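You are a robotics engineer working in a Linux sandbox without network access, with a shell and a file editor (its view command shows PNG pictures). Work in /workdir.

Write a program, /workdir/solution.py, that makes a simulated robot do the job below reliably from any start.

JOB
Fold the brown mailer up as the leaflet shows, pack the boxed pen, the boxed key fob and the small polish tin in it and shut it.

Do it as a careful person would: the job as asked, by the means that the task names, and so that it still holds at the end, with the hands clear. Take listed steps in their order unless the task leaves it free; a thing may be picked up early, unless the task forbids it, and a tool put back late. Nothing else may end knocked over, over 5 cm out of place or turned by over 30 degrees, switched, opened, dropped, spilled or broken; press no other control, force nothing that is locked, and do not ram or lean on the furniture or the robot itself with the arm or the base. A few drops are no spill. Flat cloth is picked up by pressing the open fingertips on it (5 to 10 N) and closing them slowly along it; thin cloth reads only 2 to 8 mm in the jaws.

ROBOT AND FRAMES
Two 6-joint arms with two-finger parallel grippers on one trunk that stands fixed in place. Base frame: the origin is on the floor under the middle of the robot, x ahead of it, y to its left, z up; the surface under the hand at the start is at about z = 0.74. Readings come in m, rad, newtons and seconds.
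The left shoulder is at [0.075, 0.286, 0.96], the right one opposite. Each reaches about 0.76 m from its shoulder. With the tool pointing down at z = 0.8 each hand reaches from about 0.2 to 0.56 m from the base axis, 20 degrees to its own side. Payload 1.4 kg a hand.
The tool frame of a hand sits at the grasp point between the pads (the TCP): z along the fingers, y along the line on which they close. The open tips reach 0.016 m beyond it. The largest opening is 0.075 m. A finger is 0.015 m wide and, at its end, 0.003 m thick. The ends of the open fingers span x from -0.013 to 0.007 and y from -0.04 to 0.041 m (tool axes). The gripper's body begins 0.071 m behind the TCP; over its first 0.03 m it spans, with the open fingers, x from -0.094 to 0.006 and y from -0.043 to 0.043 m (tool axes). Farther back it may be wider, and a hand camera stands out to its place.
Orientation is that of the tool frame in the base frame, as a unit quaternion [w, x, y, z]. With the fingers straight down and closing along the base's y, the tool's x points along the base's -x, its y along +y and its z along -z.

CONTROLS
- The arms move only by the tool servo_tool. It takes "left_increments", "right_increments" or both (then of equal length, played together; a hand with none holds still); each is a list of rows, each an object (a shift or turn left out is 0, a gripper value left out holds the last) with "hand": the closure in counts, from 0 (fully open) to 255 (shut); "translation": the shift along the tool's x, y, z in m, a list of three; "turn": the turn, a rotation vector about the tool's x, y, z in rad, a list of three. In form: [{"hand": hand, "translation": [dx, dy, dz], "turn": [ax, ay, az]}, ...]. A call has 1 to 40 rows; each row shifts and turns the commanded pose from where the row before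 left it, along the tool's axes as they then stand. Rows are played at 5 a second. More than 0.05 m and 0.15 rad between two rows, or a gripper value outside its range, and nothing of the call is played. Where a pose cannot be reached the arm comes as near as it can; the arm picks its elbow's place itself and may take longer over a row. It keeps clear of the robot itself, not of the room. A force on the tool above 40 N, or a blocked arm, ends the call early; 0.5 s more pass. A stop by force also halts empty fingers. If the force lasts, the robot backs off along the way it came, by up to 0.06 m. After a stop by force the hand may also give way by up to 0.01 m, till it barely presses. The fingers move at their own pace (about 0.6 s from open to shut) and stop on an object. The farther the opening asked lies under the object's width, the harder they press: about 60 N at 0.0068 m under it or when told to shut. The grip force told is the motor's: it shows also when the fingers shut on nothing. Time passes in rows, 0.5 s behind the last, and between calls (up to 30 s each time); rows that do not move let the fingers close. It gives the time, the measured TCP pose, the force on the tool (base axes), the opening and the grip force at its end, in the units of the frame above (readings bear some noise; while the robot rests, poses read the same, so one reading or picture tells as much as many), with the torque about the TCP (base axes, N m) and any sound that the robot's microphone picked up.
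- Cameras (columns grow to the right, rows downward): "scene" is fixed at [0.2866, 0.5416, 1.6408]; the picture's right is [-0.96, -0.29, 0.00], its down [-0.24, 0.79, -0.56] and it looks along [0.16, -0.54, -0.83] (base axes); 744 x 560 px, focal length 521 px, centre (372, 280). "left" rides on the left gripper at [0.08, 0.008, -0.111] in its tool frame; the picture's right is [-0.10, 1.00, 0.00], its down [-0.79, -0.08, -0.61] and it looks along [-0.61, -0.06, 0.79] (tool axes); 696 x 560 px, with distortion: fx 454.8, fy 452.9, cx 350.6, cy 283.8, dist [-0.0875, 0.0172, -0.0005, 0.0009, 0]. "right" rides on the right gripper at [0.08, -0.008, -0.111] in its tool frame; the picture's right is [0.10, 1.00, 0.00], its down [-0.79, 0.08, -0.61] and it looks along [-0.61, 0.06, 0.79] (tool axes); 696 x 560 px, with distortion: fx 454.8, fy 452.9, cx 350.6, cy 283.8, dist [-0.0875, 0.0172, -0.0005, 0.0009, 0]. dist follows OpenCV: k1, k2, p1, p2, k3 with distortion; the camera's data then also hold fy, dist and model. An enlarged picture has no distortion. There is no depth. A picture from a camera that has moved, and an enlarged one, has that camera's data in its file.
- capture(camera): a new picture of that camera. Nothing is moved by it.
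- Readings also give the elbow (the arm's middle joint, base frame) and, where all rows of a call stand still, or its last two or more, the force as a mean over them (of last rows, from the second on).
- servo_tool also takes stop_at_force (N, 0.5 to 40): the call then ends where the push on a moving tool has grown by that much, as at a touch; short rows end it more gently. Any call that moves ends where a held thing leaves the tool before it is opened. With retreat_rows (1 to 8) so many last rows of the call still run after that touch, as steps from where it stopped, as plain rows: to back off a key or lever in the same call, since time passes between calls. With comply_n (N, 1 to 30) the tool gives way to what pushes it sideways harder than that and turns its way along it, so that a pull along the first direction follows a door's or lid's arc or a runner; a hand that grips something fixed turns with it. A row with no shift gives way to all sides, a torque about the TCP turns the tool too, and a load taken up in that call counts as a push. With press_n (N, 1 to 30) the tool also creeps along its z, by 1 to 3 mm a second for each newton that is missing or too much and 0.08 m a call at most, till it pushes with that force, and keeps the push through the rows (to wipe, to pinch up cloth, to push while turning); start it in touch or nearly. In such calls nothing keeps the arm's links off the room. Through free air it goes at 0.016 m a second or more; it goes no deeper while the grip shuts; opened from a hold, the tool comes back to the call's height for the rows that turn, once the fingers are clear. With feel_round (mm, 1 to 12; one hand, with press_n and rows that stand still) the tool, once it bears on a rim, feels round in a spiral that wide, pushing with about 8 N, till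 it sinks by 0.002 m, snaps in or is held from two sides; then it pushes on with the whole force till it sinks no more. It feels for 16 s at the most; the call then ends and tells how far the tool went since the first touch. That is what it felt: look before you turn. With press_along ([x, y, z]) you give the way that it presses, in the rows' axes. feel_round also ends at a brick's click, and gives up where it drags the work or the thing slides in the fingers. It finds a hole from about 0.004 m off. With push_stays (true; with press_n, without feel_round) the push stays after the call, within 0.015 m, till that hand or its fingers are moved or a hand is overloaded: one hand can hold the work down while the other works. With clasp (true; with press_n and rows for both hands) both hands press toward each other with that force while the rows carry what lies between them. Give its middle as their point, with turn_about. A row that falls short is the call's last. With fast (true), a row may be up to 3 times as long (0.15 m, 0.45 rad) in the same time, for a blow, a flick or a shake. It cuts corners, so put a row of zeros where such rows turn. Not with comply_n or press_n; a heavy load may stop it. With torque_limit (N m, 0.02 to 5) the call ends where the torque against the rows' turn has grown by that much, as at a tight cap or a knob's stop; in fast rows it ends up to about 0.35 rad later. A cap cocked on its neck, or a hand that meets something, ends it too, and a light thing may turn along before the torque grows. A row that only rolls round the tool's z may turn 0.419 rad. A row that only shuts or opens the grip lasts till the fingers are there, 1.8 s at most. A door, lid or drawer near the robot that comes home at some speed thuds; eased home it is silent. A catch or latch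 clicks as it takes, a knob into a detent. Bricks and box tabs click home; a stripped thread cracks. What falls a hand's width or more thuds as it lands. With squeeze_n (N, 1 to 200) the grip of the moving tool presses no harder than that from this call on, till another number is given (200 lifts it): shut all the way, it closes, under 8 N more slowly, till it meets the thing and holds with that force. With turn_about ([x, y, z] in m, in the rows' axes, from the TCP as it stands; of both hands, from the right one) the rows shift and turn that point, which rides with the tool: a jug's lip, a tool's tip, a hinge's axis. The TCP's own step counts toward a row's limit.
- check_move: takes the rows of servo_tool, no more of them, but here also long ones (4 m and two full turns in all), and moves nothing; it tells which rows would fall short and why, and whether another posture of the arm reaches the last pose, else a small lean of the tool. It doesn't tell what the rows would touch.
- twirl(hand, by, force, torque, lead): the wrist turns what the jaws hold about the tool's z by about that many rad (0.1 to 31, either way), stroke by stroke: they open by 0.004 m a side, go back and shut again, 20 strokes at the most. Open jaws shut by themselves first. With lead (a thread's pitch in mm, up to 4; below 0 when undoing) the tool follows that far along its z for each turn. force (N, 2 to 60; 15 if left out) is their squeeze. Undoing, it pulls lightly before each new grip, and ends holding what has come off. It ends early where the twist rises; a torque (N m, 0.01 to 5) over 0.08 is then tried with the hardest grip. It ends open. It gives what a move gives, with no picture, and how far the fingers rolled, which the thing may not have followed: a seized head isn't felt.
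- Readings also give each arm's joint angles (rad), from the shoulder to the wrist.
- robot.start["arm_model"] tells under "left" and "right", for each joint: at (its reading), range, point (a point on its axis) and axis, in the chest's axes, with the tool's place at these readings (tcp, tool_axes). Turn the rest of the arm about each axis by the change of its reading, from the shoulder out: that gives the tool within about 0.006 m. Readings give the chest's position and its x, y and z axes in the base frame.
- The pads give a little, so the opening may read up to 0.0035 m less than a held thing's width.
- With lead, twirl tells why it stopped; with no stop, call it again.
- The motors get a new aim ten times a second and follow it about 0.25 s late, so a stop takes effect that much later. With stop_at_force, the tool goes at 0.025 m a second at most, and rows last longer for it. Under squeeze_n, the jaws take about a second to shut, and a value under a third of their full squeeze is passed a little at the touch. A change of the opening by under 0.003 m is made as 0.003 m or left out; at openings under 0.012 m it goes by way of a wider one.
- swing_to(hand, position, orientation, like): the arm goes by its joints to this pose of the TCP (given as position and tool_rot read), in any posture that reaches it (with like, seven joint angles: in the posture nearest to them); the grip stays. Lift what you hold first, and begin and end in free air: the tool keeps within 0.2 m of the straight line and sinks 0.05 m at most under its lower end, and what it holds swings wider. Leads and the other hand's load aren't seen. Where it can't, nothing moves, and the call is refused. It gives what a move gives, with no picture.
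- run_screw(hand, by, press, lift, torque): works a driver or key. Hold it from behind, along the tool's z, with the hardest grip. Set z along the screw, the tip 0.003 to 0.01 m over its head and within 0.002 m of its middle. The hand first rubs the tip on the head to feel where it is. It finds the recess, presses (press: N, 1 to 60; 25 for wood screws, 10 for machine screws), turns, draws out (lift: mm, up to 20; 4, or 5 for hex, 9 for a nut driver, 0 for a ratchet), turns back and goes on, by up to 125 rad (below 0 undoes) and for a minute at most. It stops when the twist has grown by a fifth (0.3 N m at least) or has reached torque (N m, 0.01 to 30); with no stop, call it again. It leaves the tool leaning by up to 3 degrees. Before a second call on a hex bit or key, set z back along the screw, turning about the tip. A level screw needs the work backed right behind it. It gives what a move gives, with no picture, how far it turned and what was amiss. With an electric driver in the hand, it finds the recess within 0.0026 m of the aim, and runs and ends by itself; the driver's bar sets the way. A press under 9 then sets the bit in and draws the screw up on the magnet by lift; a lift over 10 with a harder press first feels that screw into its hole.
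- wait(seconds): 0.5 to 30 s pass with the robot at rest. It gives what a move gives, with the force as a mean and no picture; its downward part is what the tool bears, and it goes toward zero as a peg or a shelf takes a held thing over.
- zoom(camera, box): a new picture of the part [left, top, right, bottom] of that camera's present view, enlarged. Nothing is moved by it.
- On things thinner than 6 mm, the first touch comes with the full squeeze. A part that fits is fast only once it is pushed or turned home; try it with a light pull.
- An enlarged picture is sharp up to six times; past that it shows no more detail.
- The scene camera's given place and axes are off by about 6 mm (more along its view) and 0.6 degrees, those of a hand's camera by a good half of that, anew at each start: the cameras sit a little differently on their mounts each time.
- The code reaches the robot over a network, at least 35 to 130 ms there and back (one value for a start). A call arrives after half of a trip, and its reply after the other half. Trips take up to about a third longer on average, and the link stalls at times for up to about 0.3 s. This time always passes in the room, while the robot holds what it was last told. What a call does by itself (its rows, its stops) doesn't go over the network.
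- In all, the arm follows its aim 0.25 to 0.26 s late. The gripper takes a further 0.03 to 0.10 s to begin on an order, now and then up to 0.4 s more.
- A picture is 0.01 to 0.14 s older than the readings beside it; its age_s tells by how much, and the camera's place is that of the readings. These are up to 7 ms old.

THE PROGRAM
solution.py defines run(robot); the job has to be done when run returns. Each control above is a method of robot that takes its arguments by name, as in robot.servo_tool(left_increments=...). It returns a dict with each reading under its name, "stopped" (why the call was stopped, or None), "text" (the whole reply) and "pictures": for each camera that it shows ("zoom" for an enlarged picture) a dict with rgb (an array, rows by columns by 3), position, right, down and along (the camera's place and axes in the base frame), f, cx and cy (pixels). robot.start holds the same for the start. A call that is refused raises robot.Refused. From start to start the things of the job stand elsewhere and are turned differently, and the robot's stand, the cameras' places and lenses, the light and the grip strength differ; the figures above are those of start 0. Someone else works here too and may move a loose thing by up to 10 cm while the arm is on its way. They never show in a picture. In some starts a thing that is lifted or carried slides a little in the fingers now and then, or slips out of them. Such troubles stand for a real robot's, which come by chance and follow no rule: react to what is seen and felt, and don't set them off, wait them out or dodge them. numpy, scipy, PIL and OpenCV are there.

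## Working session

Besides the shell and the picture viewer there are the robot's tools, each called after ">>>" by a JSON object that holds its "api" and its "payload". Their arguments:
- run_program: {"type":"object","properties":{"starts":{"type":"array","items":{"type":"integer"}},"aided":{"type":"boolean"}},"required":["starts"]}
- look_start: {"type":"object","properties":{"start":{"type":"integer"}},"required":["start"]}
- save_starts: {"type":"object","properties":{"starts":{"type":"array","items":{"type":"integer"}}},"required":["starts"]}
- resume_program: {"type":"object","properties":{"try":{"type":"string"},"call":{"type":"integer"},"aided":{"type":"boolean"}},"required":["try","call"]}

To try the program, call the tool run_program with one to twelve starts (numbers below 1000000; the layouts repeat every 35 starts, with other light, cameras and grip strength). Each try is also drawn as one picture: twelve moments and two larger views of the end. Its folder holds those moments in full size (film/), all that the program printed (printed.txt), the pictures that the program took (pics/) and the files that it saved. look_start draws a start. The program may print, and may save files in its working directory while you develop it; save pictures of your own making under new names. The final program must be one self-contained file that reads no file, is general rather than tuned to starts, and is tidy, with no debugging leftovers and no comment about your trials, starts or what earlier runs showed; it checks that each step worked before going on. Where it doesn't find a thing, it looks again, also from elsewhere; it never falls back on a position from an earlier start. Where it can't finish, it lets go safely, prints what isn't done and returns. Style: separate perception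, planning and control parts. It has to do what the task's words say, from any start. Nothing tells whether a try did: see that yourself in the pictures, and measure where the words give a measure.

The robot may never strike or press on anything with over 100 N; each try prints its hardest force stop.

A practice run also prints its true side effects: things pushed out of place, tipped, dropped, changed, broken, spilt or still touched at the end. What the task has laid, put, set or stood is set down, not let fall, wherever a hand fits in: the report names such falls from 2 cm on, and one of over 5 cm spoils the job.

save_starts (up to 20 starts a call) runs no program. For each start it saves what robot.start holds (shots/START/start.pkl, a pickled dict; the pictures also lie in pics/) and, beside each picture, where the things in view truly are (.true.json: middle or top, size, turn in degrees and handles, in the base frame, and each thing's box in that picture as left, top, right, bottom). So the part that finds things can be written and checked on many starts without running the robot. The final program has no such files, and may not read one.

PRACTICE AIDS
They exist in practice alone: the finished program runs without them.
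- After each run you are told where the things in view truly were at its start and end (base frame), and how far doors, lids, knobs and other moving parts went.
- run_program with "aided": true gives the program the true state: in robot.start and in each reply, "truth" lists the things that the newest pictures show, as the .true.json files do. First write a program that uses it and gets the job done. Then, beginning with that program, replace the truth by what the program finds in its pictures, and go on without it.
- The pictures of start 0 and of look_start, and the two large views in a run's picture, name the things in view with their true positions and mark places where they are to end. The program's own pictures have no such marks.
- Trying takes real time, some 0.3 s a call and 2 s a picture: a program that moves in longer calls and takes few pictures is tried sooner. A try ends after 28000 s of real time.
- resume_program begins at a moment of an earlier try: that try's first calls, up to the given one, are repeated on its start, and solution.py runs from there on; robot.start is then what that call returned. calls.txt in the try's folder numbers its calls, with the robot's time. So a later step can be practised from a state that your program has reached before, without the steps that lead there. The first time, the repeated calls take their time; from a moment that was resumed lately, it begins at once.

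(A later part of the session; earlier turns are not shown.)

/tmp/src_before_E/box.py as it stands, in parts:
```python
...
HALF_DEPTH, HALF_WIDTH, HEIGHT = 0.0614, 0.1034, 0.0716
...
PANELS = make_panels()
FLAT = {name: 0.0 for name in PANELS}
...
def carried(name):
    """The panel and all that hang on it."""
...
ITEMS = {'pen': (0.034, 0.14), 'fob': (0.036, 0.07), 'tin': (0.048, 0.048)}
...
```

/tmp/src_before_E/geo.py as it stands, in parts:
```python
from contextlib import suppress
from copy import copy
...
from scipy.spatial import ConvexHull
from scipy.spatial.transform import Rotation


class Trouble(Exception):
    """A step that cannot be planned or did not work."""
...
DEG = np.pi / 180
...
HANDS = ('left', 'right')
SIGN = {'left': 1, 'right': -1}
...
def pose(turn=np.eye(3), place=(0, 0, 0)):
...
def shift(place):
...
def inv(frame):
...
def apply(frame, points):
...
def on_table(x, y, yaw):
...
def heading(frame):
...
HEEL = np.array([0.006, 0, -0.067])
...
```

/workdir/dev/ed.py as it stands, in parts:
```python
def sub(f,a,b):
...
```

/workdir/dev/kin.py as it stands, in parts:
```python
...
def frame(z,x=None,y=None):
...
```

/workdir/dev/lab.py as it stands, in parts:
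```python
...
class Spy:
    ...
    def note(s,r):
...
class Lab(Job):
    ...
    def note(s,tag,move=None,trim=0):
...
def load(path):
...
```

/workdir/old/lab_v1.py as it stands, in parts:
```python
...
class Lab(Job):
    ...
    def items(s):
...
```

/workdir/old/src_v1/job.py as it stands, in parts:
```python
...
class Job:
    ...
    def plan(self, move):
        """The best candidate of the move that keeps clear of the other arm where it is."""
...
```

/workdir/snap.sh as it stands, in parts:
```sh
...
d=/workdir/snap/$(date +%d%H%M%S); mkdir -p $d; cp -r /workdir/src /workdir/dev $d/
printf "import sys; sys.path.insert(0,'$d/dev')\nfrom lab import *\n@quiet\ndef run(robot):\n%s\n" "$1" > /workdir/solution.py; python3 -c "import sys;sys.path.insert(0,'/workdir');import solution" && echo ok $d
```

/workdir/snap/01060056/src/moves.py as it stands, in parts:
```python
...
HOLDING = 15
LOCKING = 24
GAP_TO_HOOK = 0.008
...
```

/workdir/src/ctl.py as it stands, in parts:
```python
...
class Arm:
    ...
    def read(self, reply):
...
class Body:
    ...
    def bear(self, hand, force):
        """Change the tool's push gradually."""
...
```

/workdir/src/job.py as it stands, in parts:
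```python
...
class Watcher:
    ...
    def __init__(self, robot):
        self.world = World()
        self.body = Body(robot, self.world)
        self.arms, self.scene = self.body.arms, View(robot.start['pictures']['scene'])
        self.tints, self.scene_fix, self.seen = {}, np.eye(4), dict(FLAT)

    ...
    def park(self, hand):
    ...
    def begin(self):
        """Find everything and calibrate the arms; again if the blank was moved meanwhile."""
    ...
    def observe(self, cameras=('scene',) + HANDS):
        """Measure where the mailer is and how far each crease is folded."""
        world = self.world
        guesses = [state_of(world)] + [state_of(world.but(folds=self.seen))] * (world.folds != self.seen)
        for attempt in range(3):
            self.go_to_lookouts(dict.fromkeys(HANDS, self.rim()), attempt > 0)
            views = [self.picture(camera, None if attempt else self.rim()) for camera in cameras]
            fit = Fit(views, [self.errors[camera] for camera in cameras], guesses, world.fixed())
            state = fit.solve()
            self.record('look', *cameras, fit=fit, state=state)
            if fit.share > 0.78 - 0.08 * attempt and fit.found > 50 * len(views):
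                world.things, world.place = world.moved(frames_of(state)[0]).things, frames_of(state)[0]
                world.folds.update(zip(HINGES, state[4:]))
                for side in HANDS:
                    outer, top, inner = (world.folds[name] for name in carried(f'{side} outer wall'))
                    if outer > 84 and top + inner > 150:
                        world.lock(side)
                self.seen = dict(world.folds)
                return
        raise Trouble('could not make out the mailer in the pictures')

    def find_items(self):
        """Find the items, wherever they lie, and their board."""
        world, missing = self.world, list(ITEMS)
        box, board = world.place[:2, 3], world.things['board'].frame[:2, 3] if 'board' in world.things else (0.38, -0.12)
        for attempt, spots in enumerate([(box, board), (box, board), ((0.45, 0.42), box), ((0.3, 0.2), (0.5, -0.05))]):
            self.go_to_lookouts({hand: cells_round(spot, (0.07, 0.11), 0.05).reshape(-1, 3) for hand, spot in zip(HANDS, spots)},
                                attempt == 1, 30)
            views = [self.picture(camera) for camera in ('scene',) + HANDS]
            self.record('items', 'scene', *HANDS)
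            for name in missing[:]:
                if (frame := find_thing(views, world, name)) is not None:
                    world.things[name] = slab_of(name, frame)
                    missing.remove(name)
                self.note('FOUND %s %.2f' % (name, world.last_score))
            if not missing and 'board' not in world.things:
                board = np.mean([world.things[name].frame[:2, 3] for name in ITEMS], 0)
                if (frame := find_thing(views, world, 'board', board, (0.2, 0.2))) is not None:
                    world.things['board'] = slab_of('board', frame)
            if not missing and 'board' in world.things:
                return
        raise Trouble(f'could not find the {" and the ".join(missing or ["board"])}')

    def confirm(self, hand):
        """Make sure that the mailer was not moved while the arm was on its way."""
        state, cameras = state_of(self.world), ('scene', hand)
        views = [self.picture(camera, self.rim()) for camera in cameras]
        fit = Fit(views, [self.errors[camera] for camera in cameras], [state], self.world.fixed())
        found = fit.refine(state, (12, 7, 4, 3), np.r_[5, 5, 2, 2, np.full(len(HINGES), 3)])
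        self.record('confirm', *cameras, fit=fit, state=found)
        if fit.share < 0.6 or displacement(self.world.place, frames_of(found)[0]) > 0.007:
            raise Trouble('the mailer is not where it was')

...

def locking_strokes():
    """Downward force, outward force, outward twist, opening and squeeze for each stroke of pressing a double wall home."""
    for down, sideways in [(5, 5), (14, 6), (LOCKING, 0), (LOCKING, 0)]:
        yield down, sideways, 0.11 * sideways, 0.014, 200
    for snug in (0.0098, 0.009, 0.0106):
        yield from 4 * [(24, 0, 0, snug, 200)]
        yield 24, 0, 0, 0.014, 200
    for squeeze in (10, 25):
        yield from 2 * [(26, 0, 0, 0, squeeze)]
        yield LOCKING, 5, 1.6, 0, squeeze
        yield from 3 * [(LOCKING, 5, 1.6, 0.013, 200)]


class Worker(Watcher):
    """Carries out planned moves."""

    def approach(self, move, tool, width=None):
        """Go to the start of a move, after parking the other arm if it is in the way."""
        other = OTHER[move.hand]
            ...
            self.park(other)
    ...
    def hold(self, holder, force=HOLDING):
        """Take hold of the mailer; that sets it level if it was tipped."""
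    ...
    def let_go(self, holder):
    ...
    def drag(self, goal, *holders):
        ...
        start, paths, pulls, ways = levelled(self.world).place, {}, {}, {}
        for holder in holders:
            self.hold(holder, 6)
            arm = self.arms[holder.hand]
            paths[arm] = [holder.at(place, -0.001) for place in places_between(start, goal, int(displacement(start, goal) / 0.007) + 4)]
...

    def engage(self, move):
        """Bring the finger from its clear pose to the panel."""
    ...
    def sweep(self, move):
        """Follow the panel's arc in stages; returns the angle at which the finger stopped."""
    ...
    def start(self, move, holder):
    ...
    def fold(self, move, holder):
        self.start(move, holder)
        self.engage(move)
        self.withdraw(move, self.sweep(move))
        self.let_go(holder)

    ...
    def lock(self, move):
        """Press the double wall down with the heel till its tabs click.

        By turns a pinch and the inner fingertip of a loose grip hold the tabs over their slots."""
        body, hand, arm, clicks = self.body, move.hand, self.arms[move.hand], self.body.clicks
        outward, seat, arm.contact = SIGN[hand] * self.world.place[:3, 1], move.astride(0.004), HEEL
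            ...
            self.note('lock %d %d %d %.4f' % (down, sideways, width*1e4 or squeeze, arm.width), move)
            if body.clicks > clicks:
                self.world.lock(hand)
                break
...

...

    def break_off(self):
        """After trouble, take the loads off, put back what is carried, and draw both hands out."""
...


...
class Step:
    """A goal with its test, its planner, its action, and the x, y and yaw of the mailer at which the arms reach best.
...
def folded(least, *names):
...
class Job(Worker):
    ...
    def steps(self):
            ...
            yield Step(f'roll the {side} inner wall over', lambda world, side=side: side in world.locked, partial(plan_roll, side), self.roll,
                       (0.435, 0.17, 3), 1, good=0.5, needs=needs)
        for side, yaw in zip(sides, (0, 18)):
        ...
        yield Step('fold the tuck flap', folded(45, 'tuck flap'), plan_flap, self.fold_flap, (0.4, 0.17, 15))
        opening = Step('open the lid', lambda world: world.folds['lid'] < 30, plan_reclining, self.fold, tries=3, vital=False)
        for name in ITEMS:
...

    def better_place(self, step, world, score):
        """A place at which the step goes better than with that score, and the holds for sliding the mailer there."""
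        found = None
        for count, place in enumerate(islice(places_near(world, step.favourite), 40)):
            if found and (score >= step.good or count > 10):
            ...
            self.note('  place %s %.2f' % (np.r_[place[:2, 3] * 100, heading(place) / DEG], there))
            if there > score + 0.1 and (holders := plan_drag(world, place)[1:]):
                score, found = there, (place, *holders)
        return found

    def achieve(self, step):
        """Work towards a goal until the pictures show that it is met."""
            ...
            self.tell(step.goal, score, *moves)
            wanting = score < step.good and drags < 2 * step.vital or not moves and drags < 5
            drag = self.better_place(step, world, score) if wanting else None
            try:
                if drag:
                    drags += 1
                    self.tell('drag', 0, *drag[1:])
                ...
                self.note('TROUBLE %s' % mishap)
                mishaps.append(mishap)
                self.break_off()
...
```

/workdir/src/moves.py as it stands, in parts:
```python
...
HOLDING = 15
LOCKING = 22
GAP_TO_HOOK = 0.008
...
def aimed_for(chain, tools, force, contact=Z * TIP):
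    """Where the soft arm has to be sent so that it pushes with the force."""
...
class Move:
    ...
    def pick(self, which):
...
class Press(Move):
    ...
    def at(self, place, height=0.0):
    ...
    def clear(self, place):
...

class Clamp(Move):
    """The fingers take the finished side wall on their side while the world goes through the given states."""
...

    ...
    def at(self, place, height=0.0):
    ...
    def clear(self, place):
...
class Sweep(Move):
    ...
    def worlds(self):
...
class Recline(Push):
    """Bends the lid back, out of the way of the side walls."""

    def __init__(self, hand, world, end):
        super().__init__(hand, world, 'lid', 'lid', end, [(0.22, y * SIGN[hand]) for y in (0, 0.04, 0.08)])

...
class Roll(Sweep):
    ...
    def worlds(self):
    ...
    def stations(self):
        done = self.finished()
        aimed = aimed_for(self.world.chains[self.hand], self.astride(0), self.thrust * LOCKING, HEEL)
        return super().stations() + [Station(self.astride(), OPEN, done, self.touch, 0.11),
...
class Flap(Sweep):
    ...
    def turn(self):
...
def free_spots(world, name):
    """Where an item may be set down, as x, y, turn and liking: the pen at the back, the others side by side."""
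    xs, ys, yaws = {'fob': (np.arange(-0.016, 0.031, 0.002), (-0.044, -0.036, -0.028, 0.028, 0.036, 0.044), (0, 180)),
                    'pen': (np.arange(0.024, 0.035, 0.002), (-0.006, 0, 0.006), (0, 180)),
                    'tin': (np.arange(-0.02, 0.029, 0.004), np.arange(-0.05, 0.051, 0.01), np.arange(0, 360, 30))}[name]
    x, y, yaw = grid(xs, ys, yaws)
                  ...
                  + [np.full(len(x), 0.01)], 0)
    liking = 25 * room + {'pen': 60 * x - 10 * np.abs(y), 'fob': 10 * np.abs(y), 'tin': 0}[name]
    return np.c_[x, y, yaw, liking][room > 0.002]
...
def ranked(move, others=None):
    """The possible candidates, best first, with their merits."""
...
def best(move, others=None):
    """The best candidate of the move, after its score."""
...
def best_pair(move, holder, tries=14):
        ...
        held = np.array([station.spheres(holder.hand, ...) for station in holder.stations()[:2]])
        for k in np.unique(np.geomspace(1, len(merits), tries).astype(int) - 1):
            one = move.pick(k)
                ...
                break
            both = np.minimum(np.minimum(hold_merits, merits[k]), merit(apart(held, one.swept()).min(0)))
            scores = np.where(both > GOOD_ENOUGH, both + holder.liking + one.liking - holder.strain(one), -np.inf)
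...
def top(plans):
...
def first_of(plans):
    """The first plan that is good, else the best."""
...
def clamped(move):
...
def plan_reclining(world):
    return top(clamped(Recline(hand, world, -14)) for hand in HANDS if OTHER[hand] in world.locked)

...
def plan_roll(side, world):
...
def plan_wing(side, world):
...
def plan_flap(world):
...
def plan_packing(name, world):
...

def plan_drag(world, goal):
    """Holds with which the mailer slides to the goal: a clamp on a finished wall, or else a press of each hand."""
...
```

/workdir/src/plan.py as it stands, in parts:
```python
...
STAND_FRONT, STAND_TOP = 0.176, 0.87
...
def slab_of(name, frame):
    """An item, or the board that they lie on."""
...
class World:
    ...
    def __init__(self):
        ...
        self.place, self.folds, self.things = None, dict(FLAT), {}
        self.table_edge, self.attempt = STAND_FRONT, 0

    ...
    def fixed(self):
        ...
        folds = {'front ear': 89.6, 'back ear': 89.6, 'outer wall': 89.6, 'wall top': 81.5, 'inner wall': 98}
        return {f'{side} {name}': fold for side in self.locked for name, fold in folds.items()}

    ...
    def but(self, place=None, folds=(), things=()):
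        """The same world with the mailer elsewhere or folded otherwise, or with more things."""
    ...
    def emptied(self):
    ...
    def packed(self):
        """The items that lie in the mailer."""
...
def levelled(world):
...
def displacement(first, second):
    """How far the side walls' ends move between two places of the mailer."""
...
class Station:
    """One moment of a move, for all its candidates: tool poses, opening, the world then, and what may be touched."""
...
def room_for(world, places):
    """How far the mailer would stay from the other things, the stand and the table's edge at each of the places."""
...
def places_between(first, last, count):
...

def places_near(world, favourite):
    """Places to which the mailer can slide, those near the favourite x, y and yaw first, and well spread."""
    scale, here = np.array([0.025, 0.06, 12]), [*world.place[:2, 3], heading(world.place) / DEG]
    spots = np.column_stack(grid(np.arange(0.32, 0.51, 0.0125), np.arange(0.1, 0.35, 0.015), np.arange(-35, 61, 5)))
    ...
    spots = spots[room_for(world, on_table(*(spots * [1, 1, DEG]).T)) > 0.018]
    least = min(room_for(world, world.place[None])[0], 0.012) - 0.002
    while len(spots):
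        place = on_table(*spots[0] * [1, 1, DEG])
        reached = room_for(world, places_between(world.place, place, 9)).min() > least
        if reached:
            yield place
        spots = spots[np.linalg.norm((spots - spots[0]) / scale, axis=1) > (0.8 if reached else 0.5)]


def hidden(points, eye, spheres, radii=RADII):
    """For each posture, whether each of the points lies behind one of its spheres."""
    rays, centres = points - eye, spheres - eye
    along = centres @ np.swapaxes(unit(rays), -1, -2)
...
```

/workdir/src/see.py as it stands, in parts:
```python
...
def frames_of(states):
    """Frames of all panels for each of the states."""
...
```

```bash
cd /workdir; python3 - <<'E'
import sys;sys.path.insert(0,'dev')
from ed import *
def span(f,a,b,new):
    s=open(f).read();i=s.index(a);k=s.index(b,i);open(f,'w').write(s[:i]+new+s[k:])
f='src/job.py'
span(f,"def locking_strokes","class Worker(Watcher)",'''def locking_strokes():
    """Downward force, outward force, outward twist, opening and squeeze for each stroke of pressing a double wall home.

    A snug grip keeps the tabs over their slots without binding the two walls; a loose one lets them drop in."""
    yield 4, 0, 0, 0.014, 200
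    for squeeze, openings in ((25, (0.0094, 0.0086, 0.0078, 0.009)), (12, (0.01, 0.0082, 0.007)), (25, (0.0094, 0.0086))):
        for snug in openings:
            yield from ((down, 0, 0, snug, 200) for down in (6, 15, LOCKING, LOCKING, LOCKING, LOCKING))
            yield LOCKING, 0, 0, 0.0135, 200
        yield from 2 * [(LOCKING, 0, 0, 0, squeeze)]
        yield LOCKING, 5, 1.4, 0, squeeze
        yield from 3 * [(LOCKING, 5, 1.4, 0.0135, 200)]


''')
span(f,'''        """Press the double wall down with the heel till''',"        body, hand, arm, clicks",'''        """Press the double wall down with the heel of the hand till its tabs click."""
''')
sub(f,'''        self.start(move, holder)
        self.engage(move)
        if self.sweep(move) != move.end:''','''        if folded(100, *carried(f'{hand} wall top'))(self.world):
            raise Trouble(f'the {hand} inner wall has sprung back')
        self.start(move, holder)
        self.engage(move)
        if self.sweep(move) != move.end:''')
sub(f,"            if body.clicks > clicks:\n","            log.info('   lock %d %d %.4f %.4f', down, sideways, width, arm.width)\n            if body.clicks > clicks:\n")
sub(f,"(0.435, 0.17, 3), 1, good=0.5","(0.435, 0.17, 3), 4, good=0.5")
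sub(f,"if fit.share < 0.6 or displacement","log.info('   confirm %.2f %.3f', fit.share, displacement(self.world.place, frames_of(found)[0]))\n        if fit.share < 0.45 or displacement")
sub(f,"self.tints, self.scene_fix, self.seen = {}, np.eye(4), dict(FLAT)","self.tints, self.scene_fix, self.seen, self.stowed = {}, np.eye(4), dict(FLAT), set()")
sub(f,"world, missing = self.world, list(ITEMS)","world, missing = self.world, [name for name in ITEMS if name not in self.stowed]")
sub(f,"                    missing.remove(name)\n","                    missing.remove(name)\n                    self.stowed |= {name} & set(world.packed())\n                    log.info('   %s at %s %s', name, apply(inv(world.place), frame[:3, 3]).round(3), name in self.stowed)\n")
sub(f,"                self.seen = dict(world.folds)\n","                self.seen = dict(world.folds)\n                log.info(' > %.2f %s %s', fit.share, np.r_[world.place[:2, 3] * 100, heading(world.place) / DEG].round().astype(int), np.array([world.folds[name] for name in HINGES]).round().astype(int))\n")
sub(f,"    def break_off(self):",'''    def tamp(self, *tamps):
        """Press the double walls and the lid home, with a little push to and fro that frees whatever rubs."""
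        for tamp in tamps:
            self.hold(tamp, tamp.force)
            for share in (0.25, -0.15, 0):
                self.body.bear(tamp.hand, tamp.force * (share * self.world.place[:3, 0] - Z))
            self.let_go(tamp)
        self.world.tamped = True

    def break_off(self):''')
span(f,"        opening = Step('open the lid'","    def better_place",'''        packing = [Step(f'pack the {name}', lambda world, name=name: name in world.packed(), partial(plan_packing, name),
                        self.pack, (0.37, 0.14, 5), 6, good=0.15) for name in ITEMS]
        yield from packing
        opening = Step('open the lid again', lambda world: not 30 < world.folds['lid'] < 75, plan_reclining, self.fold,
                       tries=2, vital=False)
        yield Step('tuck the flap in', folded(75, 'lid'), plan_shutting, self.shut, (0.38, 0.16, 10), good=0.5,
                   needs=[opening] + packing)
        yield Step('press the mailer home', lambda world: world.tamped and world.folds['lid'] > 87, plan_tamping, self.tamp,
                   tries=2, vital=False)
        yield Step('shut the lid fully', folded(87, 'lid'), plan_shutting, self.shut, (0.38, 0.16, 10), 2, good=0,
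                   needs=[opening])

''')
sub(f,"for count, place in enumerate(islice(places_near(world, step.favourite), 40)):","for count, (place, stop) in enumerate(islice(places_near(world, step.favourite), 40)):")
sub(f,'''(holders := plan_drag(world, place)[1:]):
                score, found = there, (place, *holders)''','''(holders := plan_drag(world, stop)[1:]):
                score, found = there, (stop, *holders)''')
sub(f,"or not moves and drags < 5","or not moves and drags < (6 if step.vital else 1)")
sub(f,"            try:\n                if drag:","            log.info('%s %.2f%s', step.goal, score, ' drag' if drag else '')\n            try:\n                if drag:")
s=open(f).read().replace("                mishaps.append(mishap)","                log.info('  ! %s', mishap)\n                mishaps.append(mishap)")
s+='''
    def complete(self):
        """Do all steps; where one fails for good, let go and tell what is left."""
        steps = list(self.steps())
        try:
            self.begin()
            while steps:
                self.achieve(steps[0])
                steps.pop(0)
        except Exception as trouble:
            log.info('gave up', exc_info=not isinstance(trouble, Trouble))
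            print(f'Stopped: {trouble}. Not done: {", ".join(step.goal for step in steps if step.vital)}.')
            self.break_off()
        for hand in HANDS:
            with suppress(Trouble):
                self.park(hand)


def run(robot):
    Job(robot).complete()
'''
open(f,'w').write(s)
sub('src/geo.py',"from contextlib import suppress","import logging\nfrom contextlib import suppress")
sub('src/geo.py',"from scipy.spatial.transform import Rotation\n","from scipy.spatial.transform import Rotation\n\nlog = logging.getLogger('mailer')\n")
f='src/moves.py'
sub(f,"LOCKING = 22","LOCKING = 24")
sub(f,"self.thrust * LOCKING, HEEL)","self.thrust * (LOCKING - 2), HEEL)")
sub(f,"for y in (0, 0.04, 0.08)])","for y in (0.04, 0.08)])")
sub(f,"(-0.044, -0.036, -0.028, 0.028, 0.036, 0.044)","(-0.031, -0.026, 0.026, 0.031)")
sub(f,"np.arange(-0.05, 0.051, 0.01)","np.arange(-0.045, 0.046, 0.0075)")
sub(f,"'tin': 0}[name]","'tin': -2 * np.abs(y)}[name]")
span(f,"        for k in np.unique(np.geomspace(1, len(merits), tries)","            both = np.min",'''        first, further = (np.unique(np.geomspace(1, len(merits), count).astype(int) - 1) for count in (tries, 4 * tries))
        for count, k in enumerate([*first, *np.setdiff1d(further, first)]):
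            one = move.pick(k)
            if plan[1:] and (count >= len(first) or merits[k] + one.liking + holder.liking.max() <= plan[0]):
                break
''')
sub(f,"class Clamp(Move):",'''class Tamp(Press):
    """The shut fingertips press on the top of the closed mailer."""

    def __init__(self, hand, world, spots, force):
        super().__init__(hand, [world], spots)
        self.spot, self.force, self.liking = self.spot + Z * HEIGHT, force, -0.5 * self.turn[:, 2, 2]

    def stations(self):
        world = self.worlds[0]
        aimed = aimed_for(world.chains[self.hand], self.at(world.place), -Z * self.force)
        return [Station(aimed, 0, world.emptied(), ['table'], 0.5), Station(self.at(world.place), 0, world, list(PANELS)),
                Station(self.clear(world.place), 0, world)]


class Clamp(Move):''')
sub(f,"def plan_drag(world, goal):",'''def plan_tamping(world):
    """Presses on both double walls and on the front of the lid, as far as the hands reach them."""
    targets = [([(x, 0.098 * SIGN[side]) for x in (-0.02, 0, 0.02)], 10) for side in HANDS]
    targets.append(([(-0.045, y) for y in (-0.02, 0, 0.02)], 15))
    plans = [top(best(Tamp(hand, world, *target)) for hand in HANDS) for target in targets]
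    return plans[-1][0], *(plan[1] for plan in plans if plan[1:])


def plan_drag(world, goal):''')
f='src/plan.py'
sub(f,"self.table_edge, self.attempt = STAND_FRONT, 0","self.table_edge, self.attempt, self.tamped = STAND_FRONT, 0, False")
sub(f,'''        return {f'{side} {name}': fold for side in self.locked for name, fold in folds.items()}''','''        if self.folds['lid'] > 75:
            folds['lid wing'] = 95
        return {f'{side} {name}': fold for side in self.locked for name, fold in folds.items()}''')
span(f,"def places_near(","    scale, here",'''def first_stop(world, place):
    """Where to slide the mailer to get it to the place, directly or round the board; None if there is no way."""
    least = min(room_for(world, world.place[None])[0], 0.012) - 0.002
    middle = places_between(world.place, place, 3)[1]
    for stop in [place] + [shift([x, y, 0]) @ middle for y in (0.035, 0.06, 0.085) for x in (0, -0.025)]:
        if room_for(world, np.r_[places_between(world.place, stop, 9), places_between(stop, place, 6)]).min() > least:
            return stop
    return None


def places_near(world, favourite):
    """Places to which the mailer can slide, each with the first stop; well spread, those near the favourite first."""
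''')
span(f,"    least = min(room_for(world, world.place[None])[0], 0.012) - 0.002\n    while","\n\ndef hidden",'''    while len(spots):
        place = on_table(*spots[0] * [1, 1, DEG])
        stop = first_stop(world, place)
        if stop is not None:
            yield place, stop
        spots = spots[np.linalg.norm((spots - spots[0]) / scale, axis=1) > (0.5 if stop is None else 0.8)]
''')
E
cat > dev/build.py <<'E'
import re,sys
logged='log' in sys.argv
out='''"""Folds a mailer from its flat blank with two arms, packs three items in it and shuts it.

The file has these parts: geometry and models, planning, perception, control, and the job. The job is a list of goals;
after each move the mailer is measured anew in the pictures, and a goal is worked on until they show that it is met."""
'''
for n in 'geo box plan moves see ctl job'.split():
    s=open(f'/workdir/src/{n}.py').read()
    s=re.sub(r'^from \w+ import \*\n','',s,flags=re.M).strip('\n')
    out+=('\n\n' if n!='geo' else '')+s+'\n'
out=out.replace("            for holder in holders:\n                self.note('dragged', holder)\n",'')
out=re.sub(r"^ *(self\.(note|tell|record)\(|print\('  CAL|self\.(missing|spread|results) = |world\.last_score = ).*\n",'',out,flags=re.M)
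if logged:
    out=out.replace("    Job(robot).complete()","    log.addHandler(logging.FileHandler('log.txt'))\n    log.setLevel(logging.INFO)\n    Job(robot).complete()")
else:
    out=re.sub(r"^ *log\.info\(.*\n",'',out,flags=re.M).replace("import logging\n",'').replace("\nlog = logging.getLogger('mailer')\n",'')
open('/workdir/solution.py','w').write(out)
E
python3 dev/build.py log; python3 - <<'E'
import ast,collections,builtins
s=open('/workdir/solution.py').read();t=ast.parse(s)
names=[n.name for n in t.body if isinstance(n,(ast.FunctionDef,ast.ClassDef))]+[e.id for n in t.body if isinstance(n,ast.Assign) for x in n.targets for e in ast.walk(x) if isinstance(e,ast.Name)]
print('dup',[k for k,v in collections.Counter(names).items() if v>1],'unused',[k for k in names if len(__import__('re').findall(r'\b'+k+r'\b',s))<2])
import sys;sys.path.insert(0,'/workdir');import solution as S;print(S.HINGES,S.carried('left wall top'))
E
grep -n "\.spread\|\.missing\|\.results\|self.note\|\.information" solution.py | cut -c1-120
cat > /tmp/t3.py <<'E'
import sys;sys.path.insert(0,'/workdir/dev')
from lab import *
for n in ('0812','0919'):
    w=levelled(load('106_start11/ck/%s.pkl'%n).world);w.attempt=0;print(plan_reclining(w)[0])
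for n in ('1399','1474'):
    w=levelled(load('106_start11/ck/%s.pkl'%n).world);w.attempt=0;p=plan_tamping(w);print(p[0],[(m.hand,m.spot,m.turn[2,2]) for m in p[1:]])
w=w.but(folds={'lid':51,'tuck flap':57,'left lid wing':95,'right lid wing':95});print('reopen',plan_reclining(w)[0])
E
python3 /tmp/t3.py & OMP_NUM_THREADS=1 timeout 420 python3 dev/dry.py 3 >/dev/null 2>&1; wait; grep -c "PLAN drag" /tmp/dry3.txt; tail -4 /tmp/dry3.txt | cut -c1-150
```

```text
dup [] unused ['run']
['front wall', 'back wall', 'lid', 'tuck flap', 'left front ear', 'left back ear', 'left lid wing', 'left outer wall', 'left wall top', 'left inner wall', 'right front ear', 'right back ear', 'right lid wing', 'right outer wall', 'right wall top', 'right inner wall'] ['left wall top', 'left inner wall']
1829:                self.information = rows.T @ (rows * robust[:, None])
1830:                step = np.linalg.solve(self.information + np.diag(prior), rows.T @ (robust * offsets) - prior * dri
1879:    return fit.information[-6:, -6:] if fit.found > 40 and fit.share > 0.6 else None
0.7074880086956482
0.6742420196533203
9
PLAN bend the lid back -inf
  place [40.8 17.5 10. ] -inf
  place [40.8 17.5  0. ] -inf
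  place [42.  14.5  5. ] -inf
Traceback (most recent call last):
  File "/tmp/t3.py", line 6, in <module>
    w=levelled(load('106_start11/ck/%s.pkl'%n).world);w.attempt=0;p=plan_tamping(w);print(p[0],[(m.hand,m.spot,m.turn[2,2]) for m in p[1:]])
               ~~~~^^^^^^^^^^^^^^^^^^^^^^^^^^^
  File "/workdir/dev/lab.py", line 101, in load
    d,n,truth=pickle.load(open('/workdir/runs/'+path,'rb'));j=Lab.__new__(Lab);j.__dict__.update(d);j.truth=truth;return j
                          ~~~~^^^^^^^^^^^^^^^^^^^^^^^^^^^^
FileNotFoundError: [Errno 2] No such file or directory: '/workdir/runs/106_start11/ck/1399.pkl'
```

```bash
cd /workdir; ls runs/106_start11/ck | tail -4 | tr '\n' ' '; cat > /tmp/t3.py <<'E'
import sys;sys.path.insert(0,'/workdir/dev')
from lab import *
for n in ('1404','1474'):
    w=levelled(load('106_start11/ck/%s.pkl'%n).world);w.attempt=0;p=plan_tamping(w);print(p[0],[(m.hand,m.spot.round(3).tolist()) for m in p[1:]])
w=w.but(folds={'lid':51,'tuck flap':57,'left lid wing':95,'right lid wing':95});print('reopen',plan_reclining(w)[0])
w=levelled(load('106_start11/ck/0919.pkl').world)
for L in (9,15,22):
  for BW in (78,87):
    v=w.but(folds={'lid':L,'back wall':BW});v.attempt=0;t=time.time();r=Recline('left',v,-14);print(L,BW,len(ranked(r)[1]),len(ranked(Clamp('right',r.worlds()))[1]),'%.2f %.1fs'%(plan_reclining(v)[0],time.time()-t),end='; ')
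E
timeout 60 python3 /tmp/t3.py 2>&1 | tail -5 | cut -c1-400; echo; grep -B3 -m1 "PLAN bend" /tmp/dry3.txt | cut -c1-200; grep "^LOOK" /tmp/dry3.txt | tail -1 | cut -c1-200
```

```text
1416.pkl 1428.pkl 1440.pkl 1474.pkl 1.190799670355131 [('left', [0.02, 0.098, 0.075]), ('left', [0.02, -0.098, 0.075]), ('left', [-0.045, -0.02, 0.075])]
1.4478489280246223 [('left', [0.0, 0.098, 0.075]), ('left', [-0.02, -0.098, 0.075]), ('left', [-0.045, 0.0, 0.075])]
reopen -inf
9 78 472 54 0.71 1.2s; 9 87 474 44 0.71 1.2s; 15 78 477 52 0.71 1.3s; 15 87 479 36 0.63 1.3s; 22 78 479 44 0.71 1.4s; 22 87 465 28 -inf 1.8s; 

  place [ 39.5  20.5 -10. ] 0.37
  place [39.5 14.5 10. ] 0.51
LOOK 888s (0.408 0.250 -15.0) FW88 BW88 L9 LFE85 LBE85 LOW38 LWT16 RFE90 RBE90 ROW90 RWT82 RIW98 cpu 270 [ 24.1  27.4 117.1] [ 43.9  -2.9 104.2]
PLAN bend the lid back -inf
LOOK 902s (0.408 0.250 -15.0) FW88 BW88 L9 LFE85 LBE85 LOW38 LWT16 RFE90 RBE90 ROW90 RWT82 RIW98 cpu 411 [ 24.1  27.4 117.1] [ 43.9  -2.9 104.2]
```

```bash
cd /workdir; python3 - <<'E'
import sys;sys.path.insert(0,'dev')
from ed import *
def span(f,a,b,new):
    s=open(f).read();i=s.index(a);k=s.index(b,i);open(f,'w').write(s[:i]+new+s[k:])
f='src/moves.py'
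sub(f,'''    def __init__(self, hand, world, end):
        super().__init__(hand, world, 'lid', 'lid', end, [(0.22, y * SIGN[hand]) for y in (0.04, 0.08)])''','''    def __init__(self, hand, world, ys):
        super().__init__(hand, world, 'lid', 'lid', -14, [(0.22, y * SIGN[hand]) for y in ys])''')
sub(f,"    return top(clamped(Recline(hand, world, -14)) for hand in HANDS if OTHER[hand] in world.locked)","    return first_of(clamped(Recline(hand, world, ys)) for hand in HANDS if OTHER[hand] in world.locked\n                    for ys in ((0.04, 0.08), (0.09,), (0,)))")
sub(f,"for count in (tries, 4 * tries))","for count in (tries, more))")
sub(f,"        first, further = (","        more = 4 * tries if move.world.attempt else tries\n        first, further = (")
f='src/job.py'
span(f,"        opening = Step('open the lid again'","        yield Step('tuck the flap in'","")
sub(f,"good=0.5,\n                   needs=[opening] + packing)","good=0.5, needs=packing)")
sub(f,"2, good=0,\n                   needs=[opening])","2, good=0)")
sub(f,"islice(places_near(world, step.favourite), 40)","islice(places_near(world, step.favourite), 40 if step.vital else 10)")
E
python3 dev/build.py log; cat > /tmp/t4.py <<'E'
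import sys;sys.path.insert(0,'/workdir/dev')
from lab import *
w=levelled(load('106_start11/ck/0919.pkl').world)
for a,F in ((0,{}),(1,{'left outer wall':38,'left wall top':16,'left inner wall':0})):
    w.attempt=a;print('%.2f'%plan_reclining(w.but(folds=F))[0])
print(plan_roll('left',w)[0])
w=load('106_start11/ck/1035.pkl').world;w.attempt=1;print(plan_wing('left',w)[0])
w=load('106_start11/ck/1091.pkl').world;w.attempt=0;print(plan_flap(w)[0])
w=load('106_start11/ck/1115.pkl').world;w.attempt=0
for n in ITEMS:
    s,t,p=plan_packing(n,w);q=inv(w.place)@p.put;print(n,round(s,2),q[:2,3]);w.things[n]=slab_of(n,w.place@pose(rot(Z,heading(q)),[*q[:2,3],CARD]))
import solution as S,pickle
class R:
    class Refused(Exception): pass
    start=pickle.load(open('/workdir/shots/11/start.pkl','rb'))
    def __getattr__(s,n): raise s.Refused('x')
S.Job(R()).complete()
E
PYTHONPATH=/workdir timeout 100 python3 /tmp/t4.py 2>&1 | tail -12 | cut -c1-160
```

```text
    from ctl import *
  File "/workdir/src/ctl.py", line 1, in <module>
    from moves import *
  File "/workdir/src/moves.py", line 1, in <module>
    from plan import *
  File "/workdir/src/plan.py", line 1, in <module>
    from box import *
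  File "/workdir/src/box.py", line 1, in <module>
    from geo import *
  File "/workdir/src/geo.py", line 7, in <module>
    import cv2
ModuleNotFoundError: No module named 'cv2'
```

```bash
cd /workdir; sed -i "1s#.*#import sys;sys.path[:0]=['/workdir/dev','/workdir']#" /tmp/t4.py; timeout 100 python3 /tmp/t4.py 2>&1 | tail -10 | cut -c1-160
```

```text
0.67
0.68
0.8153587998060838
-0.06353879332866436
0.4222381666413022
pen 2.32 [0. 0.]
fob 0.71 [-0. -0.]
tin 0.39 [-0.  0.]
Stopped: capture was refused: x. Not done: fold up the back wall, fold up the back wall, lift the front wall, fold up the front wall, fold in the right back ear
```

>>> {"api": "run_program", "payload": {"starts": [23,24,25,26,27,28,29,30,31,32,33,34], "aided": false}}

```text
start 23: the program ran to its end; ended at 2843 s after 1440 calls; force stops 0; side effects: none; picture: runs/107_start23/film.png
truly, at the start (base frame, m): brown mailer middle [0.433, 0.256, 0.741], turned -84.0 degrees; boxed pen middle [0.51, -0.137, 0.766], turned 37.0 degrees; brown mailer inside top [0.437, 0.257, 0.743], turned -84.0 degrees; boxed key fob middle [0.557, -0.077, 0.766], turned 37.0 degrees; small polish tin middle [0.629, -0.185, 0.766], turned 37.0 degrees; brown mailer front wall middle [0.337, 0.246, 0.741], turned to 0.0 degrees (shut 90.0, open 0.0); brown mailer right front ear middle [0.352, 0.119, 0.741], turned to -0.0 degrees (shut 90.0, open 0.0); brown mailer left front ear middle [0.324, 0.373, 0.741], turned to -0.0 degrees (shut 90.0, open 0.0); brown mailer right outer wall middle [0.448, 0.118, 0.741], turned to 0.0 degrees (shut 90.0, open 0.0); brown mailer right wall top middle [0.452, 0.079, 0.741], turned to 0.0 degrees (shut 90.0, open 0.0); brown mailer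 right inner wall middle [0.456, 0.041, 0.741], turned to 0.0 degrees (shut 90.0, open 0.0); brown mailer left outer wall middle [0.418, 0.394, 0.741], turned to 0.0 degrees (shut 90.0, open 0.0); brown mailer back wall middle [0.53, 0.267, 0.741], turned to -0.0 degrees (shut 90.0, open 0.0); brown mailer right back ear middle [0.542, 0.14, 0.741], turned to 0.0 degrees (shut 90.0, open 0.0); brown mailer left wall top middle [0.414, 0.433, 0.741], turned to 0.0 degrees (shut 90.0, open 0.0); brown mailer left inner wall middle [0.41, 0.471, 0.741], turned to 0.0 degrees (shut 90.0, open 0.0)
truly, at the end (base frame, m): brown mailer middle [0.422, 0.142, 0.741], turned -82.0 degrees; boxed key fob middle [0.4, 0.097, 0.751], turned -173.0 degrees; small polish tin middle [0.394, 0.172, 0.751], turned 31.0 degrees; order board middle [0.557, -0.139, 0.749], turned 37.0 degrees; brown mailer left wall top middle [0.407, 0.242, 0.813], turned to 84.6 degrees (shut 90.0, open 0.0); brown mailer left lid wing middle [0.404, 0.232, 0.824], turned to 91.6 degrees (shut 90.0, open 0.0); brown mailer left outer wall middle [0.407, 0.245, 0.777], turned to 89.6 degrees (shut 90.0, open 0.0); brown mailer left inner wall middle [0.408, 0.238, 0.778], turned to 94.8 degrees (shut 90.0, open 0.0)
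truly, parts that move: brown mailer front wall turns from 90 (shut) to 0 (open) degrees: 0 at the start, 0 to 143.5 on the way, 91 at the end; brown mailer right front ear turns from 90 (shut) to 0 (open) degrees: -0 at the start, -12.8 to 155.3 on the way, 89.6 at the end; brown mailer left front ear turns from 90 (shut) to 0 (open) degrees: -0 at the start, -12.7 to 171.2 on the way, 89.6 at the end; brown mailer right outer wall turns from 90 (shut) to 0 (open) degrees: 0 at the start, 0 to 90.4 on the way, 89.8 at the end; brown mailer right wall top turns from 90 (shut) to 0 (open) degrees: 0 at the start, -0.1 to 83.2 on the way, 76.9 at the end; brown mailer right inner wall turns from 90 (shut) to 0 (open) degrees: 0 at the start, 0 to 124.3 on the way, 102.4 at the end; brown mailer left outer wall turns from 90 (shut) to 0 (open) degrees: 0 at the start, 0 to 91.2 on the way, 89.6 at the end; brown mailer back wall turns from 90 (shut) to 0 (open) degrees: -0 at the start, -0 to 92.2 on the way, 91.1 at the end
Stopped: could not tuck the flap in. Not done: tuck the flap in, shut the lid fully.

start 24: the program ran to its end; ended at 65 s after 24 calls; force stops 0; side effects: none; picture: runs/107_start24/film.png
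truly, at the start (base frame, m): brown mailer middle [0.411, 0.377, 0.741], turned -10.0 degrees; boxed pen middle [0.37, -0.015, 0.766], turned -19.0 degrees; brown mailer inside top [0.412, 0.38, 0.743], turned -10.0 degrees; boxed key fob middle [0.447, -0.02, 0.766], turned -19.0 degrees; small polish tin middle [0.398, -0.141, 0.766], turned -19.0 degrees; brown mailer left front ear middle [0.268, 0.306, 0.741], turned to -0.0 degrees (shut 90.0, open 0.0); brown mailer left outer wall middle [0.275, 0.402, 0.741], turned to 0.0 degrees (shut 90.0, open 0.0); brown mailer left wall top middle [0.236, 0.409, 0.741], turned to 0.0 degrees (shut 90.0, open 0.0); brown mailer front wall middle [0.394, 0.281, 0.741], turned to 0.0 degrees (shut 90.0, open 0.0); brown mailer left inner wall middle [0.199, 0.416, 0.741], turned to 0.0 degrees (shut 90.0, open 0.0); brown mailer left back ear middle [0.303, 0.494, 0.741], turned to 0.0 degrees (shut 90.0, open 0.0); brown mailer back wall middle [0.429, 0.472, 0.741], turned to -0.0 degrees (shut 90.0, open 0.0); brown mailer right front ear middle [0.519, 0.259, 0.741], turned to -0.0 degrees (shut 90.0, open 0.0); brown mailer right outer wall middle [0.548, 0.351, 0.741], turned to 0.0 degrees (shut 90.0, open 0.0); brown mailer left lid wing middle [0.33, 0.588, 0.741], turned to 0.0 degrees (shut 90.0, open 0.0); brown mailer right wall top middle [0.586, 0.344, 0.741], turned to 0.0 degrees (shut 90.0, open 0.0)
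truly, at the end (base frame, m): brown mailer middle [0.411, 0.377, 0.741], turned -10.0 degrees; boxed pen middle [0.37, -0.015, 0.766], turned -19.0 degrees; brown mailer inside top [0.412, 0.38, 0.743], turned -10.0 degrees; boxed key fob middle [0.447, -0.02, 0.766], turned -19.0 degrees; brown mailer left lid wing middle [0.33, 0.588, 0.741], turned to 0.0 degrees (shut 90.0, open 0.0); brown mailer left back ear middle [0.303, 0.494, 0.741], turned to 0.0 degrees (shut 90.0, open 0.0); brown mailer lid middle [0.446, 0.566, 0.741], turned to 0.0 degrees (shut 90.0, open 0.0); brown mailer back wall middle [0.429, 0.472, 0.741], turned to -0.0 degrees (shut 90.0, open 0.0); brown mailer left outer wall middle [0.275, 0.402, 0.741], turned to 0.0 degrees (shut 90.0, open 0.0); brown mailer left wall top middle [0.236, 0.409, 0.741], turned to 0.0 degrees (shut 90.0, open 0.0); brown mailer left inner wall middle [0.199, 0.416, 0.741], turned to 0.0 degrees (shut 90.0, open 0.0); brown mailer tuck flap middle [0.463, 0.656, 0.741], turned to -0.0 degrees (shut 90.0, open 0.0); brown mailer left front ear middle [0.268, 0.306, 0.741], turned to -0.0 degrees (shut 90.0, open 0.0); brown mailer right lid wing middle [0.563, 0.544, 0.741], turned to 0.0 degrees (shut 90.0, open 0.0); brown mailer right back ear middle [0.554, 0.447, 0.741], turned to 0.0 degrees (shut 90.0, open 0.0); brown mailer front wall middle [0.394, 0.281, 0.741], turned to 0.0 degrees (shut 90.0, open 0.0)
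truly, parts that move: brown mailer left front ear turns from 90 (shut) to 0 (open) degrees: -0 at the start, -0 to -0 on the way, -0 at the end; brown mailer left outer wall turns from 90 (shut) to 0 (open) degrees: 0 at the start, 0 to 0 on the way, 0 at the end; brown mailer left wall top turns from 90 (shut) to 0 (open) degrees: 0 at the start, 0 to 0 on the way, 0 at the end; brown mailer front wall turns from 90 (shut) to 0 (open) degrees: 0 at the start, 0 to 0 on the way, 0 at the end; brown mailer left inner wall turns from 90 (shut) to 0 (open) degrees: 0 at the start, 0 to 0 on the way, 0 at the end; brown mailer left back ear turns from 90 (shut) to 0 (open) degrees: 0 at the start, 0 to 0 on the way, 0 at the end; brown mailer back wall turns from 90 (shut) to 0 (open) degrees: -0 at the start, -0 to -0 on the way, -0 at the end; brown mailer right front ear turns from 90 (shut) to 0 (open) degrees: -0 at the start, -0 to -0 on the way, -0 at the end
Stopped: the right hand cannot get over the mailer. Not done: fold up the back wall, fold up the back wall, lift the front wall, fold up the front wall, fold in the right back ear, fold in the right front ear, fold in the left back ear, fold in the left front ear, fold up the right wall, fold up the left wall, roll the right inner wall over, roll the left inner wall over, fold the right lid wing, fold the left lid wing, fold the tuck flap, pack the pen, pack the fob, pack the tin, tuck the flap in, shut the lid fully.

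start 25: the program ran to its end; ended at 156 s after 63 calls; force stops 0; side effects: none; picture: runs/107_start25/film.png
truly, at the start (base frame, m): brown mailer middle [0.319, 0.2, 0.741], turned -86.0 degrees; boxed pen middle [0.391, -0.225, 0.766], turned -8.0 degrees; brown mailer inside top [0.323, 0.2, 0.743], turned -86.0 degrees; boxed key fob middle [0.467, -0.216, 0.766], turned -8.0 degrees; small polish tin middle [0.441, -0.344, 0.766], turned -8.0 degrees; brown mailer right outer wall middle [0.33, 0.061, 0.741], turned to 0.0 degrees (shut 90.0, open 0.0); brown mailer right wall top middle [0.332, 0.022, 0.741], turned to 0.0 degrees (shut 90.0, open 0.0); brown mailer right front ear middle [0.233, 0.065, 0.741], turned to -0.0 degrees (shut 90.0, open 0.0); brown mailer right back ear middle [0.424, 0.08, 0.741], turned to 0.0 degrees (shut 90.0, open 0.0); brown mailer right inner wall middle [0.335, -0.016, 0.741], turned to 0.0 degrees (shut 90.0, open 0.0); brown mailer front wall middle [0.223, 0.193, 0.741], turned to 0.0 degrees (shut 90.0, open 0.0); brown mailer back wall middle [0.416, 0.207, 0.741], turned to -0.0 degrees (shut 90.0, open 0.0); brown mailer right lid wing middle [0.52, 0.096, 0.741], turned to 0.0 degrees (shut 90.0, open 0.0); brown mailer lid middle [0.511, 0.214, 0.741], turned to -0.0 degrees (shut 90.0, open 0.0); brown mailer left outer wall middle [0.309, 0.338, 0.741], turned to 0.0 degrees (shut 90.0, open 0.0); brown mailer left front ear middle [0.214, 0.32, 0.741], turned to -0.0 degrees (shut 90.0, open 0.0)
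truly, at the end (base frame, m): brown mailer middle [0.319, 0.2, 0.741], turned -86.0 degrees; boxed pen middle [0.391, -0.225, 0.766], turned -8.0 degrees; brown mailer inside top [0.323, 0.2, 0.743], turned -86.0 degrees; boxed key fob middle [0.467, -0.216, 0.766], turned -8.0 degrees; small polish tin middle [0.441, -0.344, 0.766], turned -8.0 degrees; order board middle [0.423, -0.26, 0.749], turned -8.0 degrees; brown mailer left inner wall middle [0.303, 0.415, 0.741], turned to 0.0 degrees (shut 90.0, open 0.0); brown mailer left wall top middle [0.306, 0.377, 0.741], turned to 0.0 degrees (shut 90.0, open 0.0); brown mailer left outer wall middle [0.309, 0.338, 0.741], turned to 0.0 degrees (shut 90.0, open 0.0); brown mailer left front ear middle [0.214, 0.32, 0.741], turned to -0.0 degrees (shut 90.0, open 0.0); brown mailer left back ear middle [0.405, 0.334, 0.741], turned to 0.0 degrees (shut 90.0, open 0.0); brown mailer left lid wing middle [0.503, 0.332, 0.741], turned to 0.0 degrees (shut 90.0, open 0.0); brown mailer right inner wall middle [0.335, -0.016, 0.741], turned to 0.0 degrees (shut 90.0, open 0.0)
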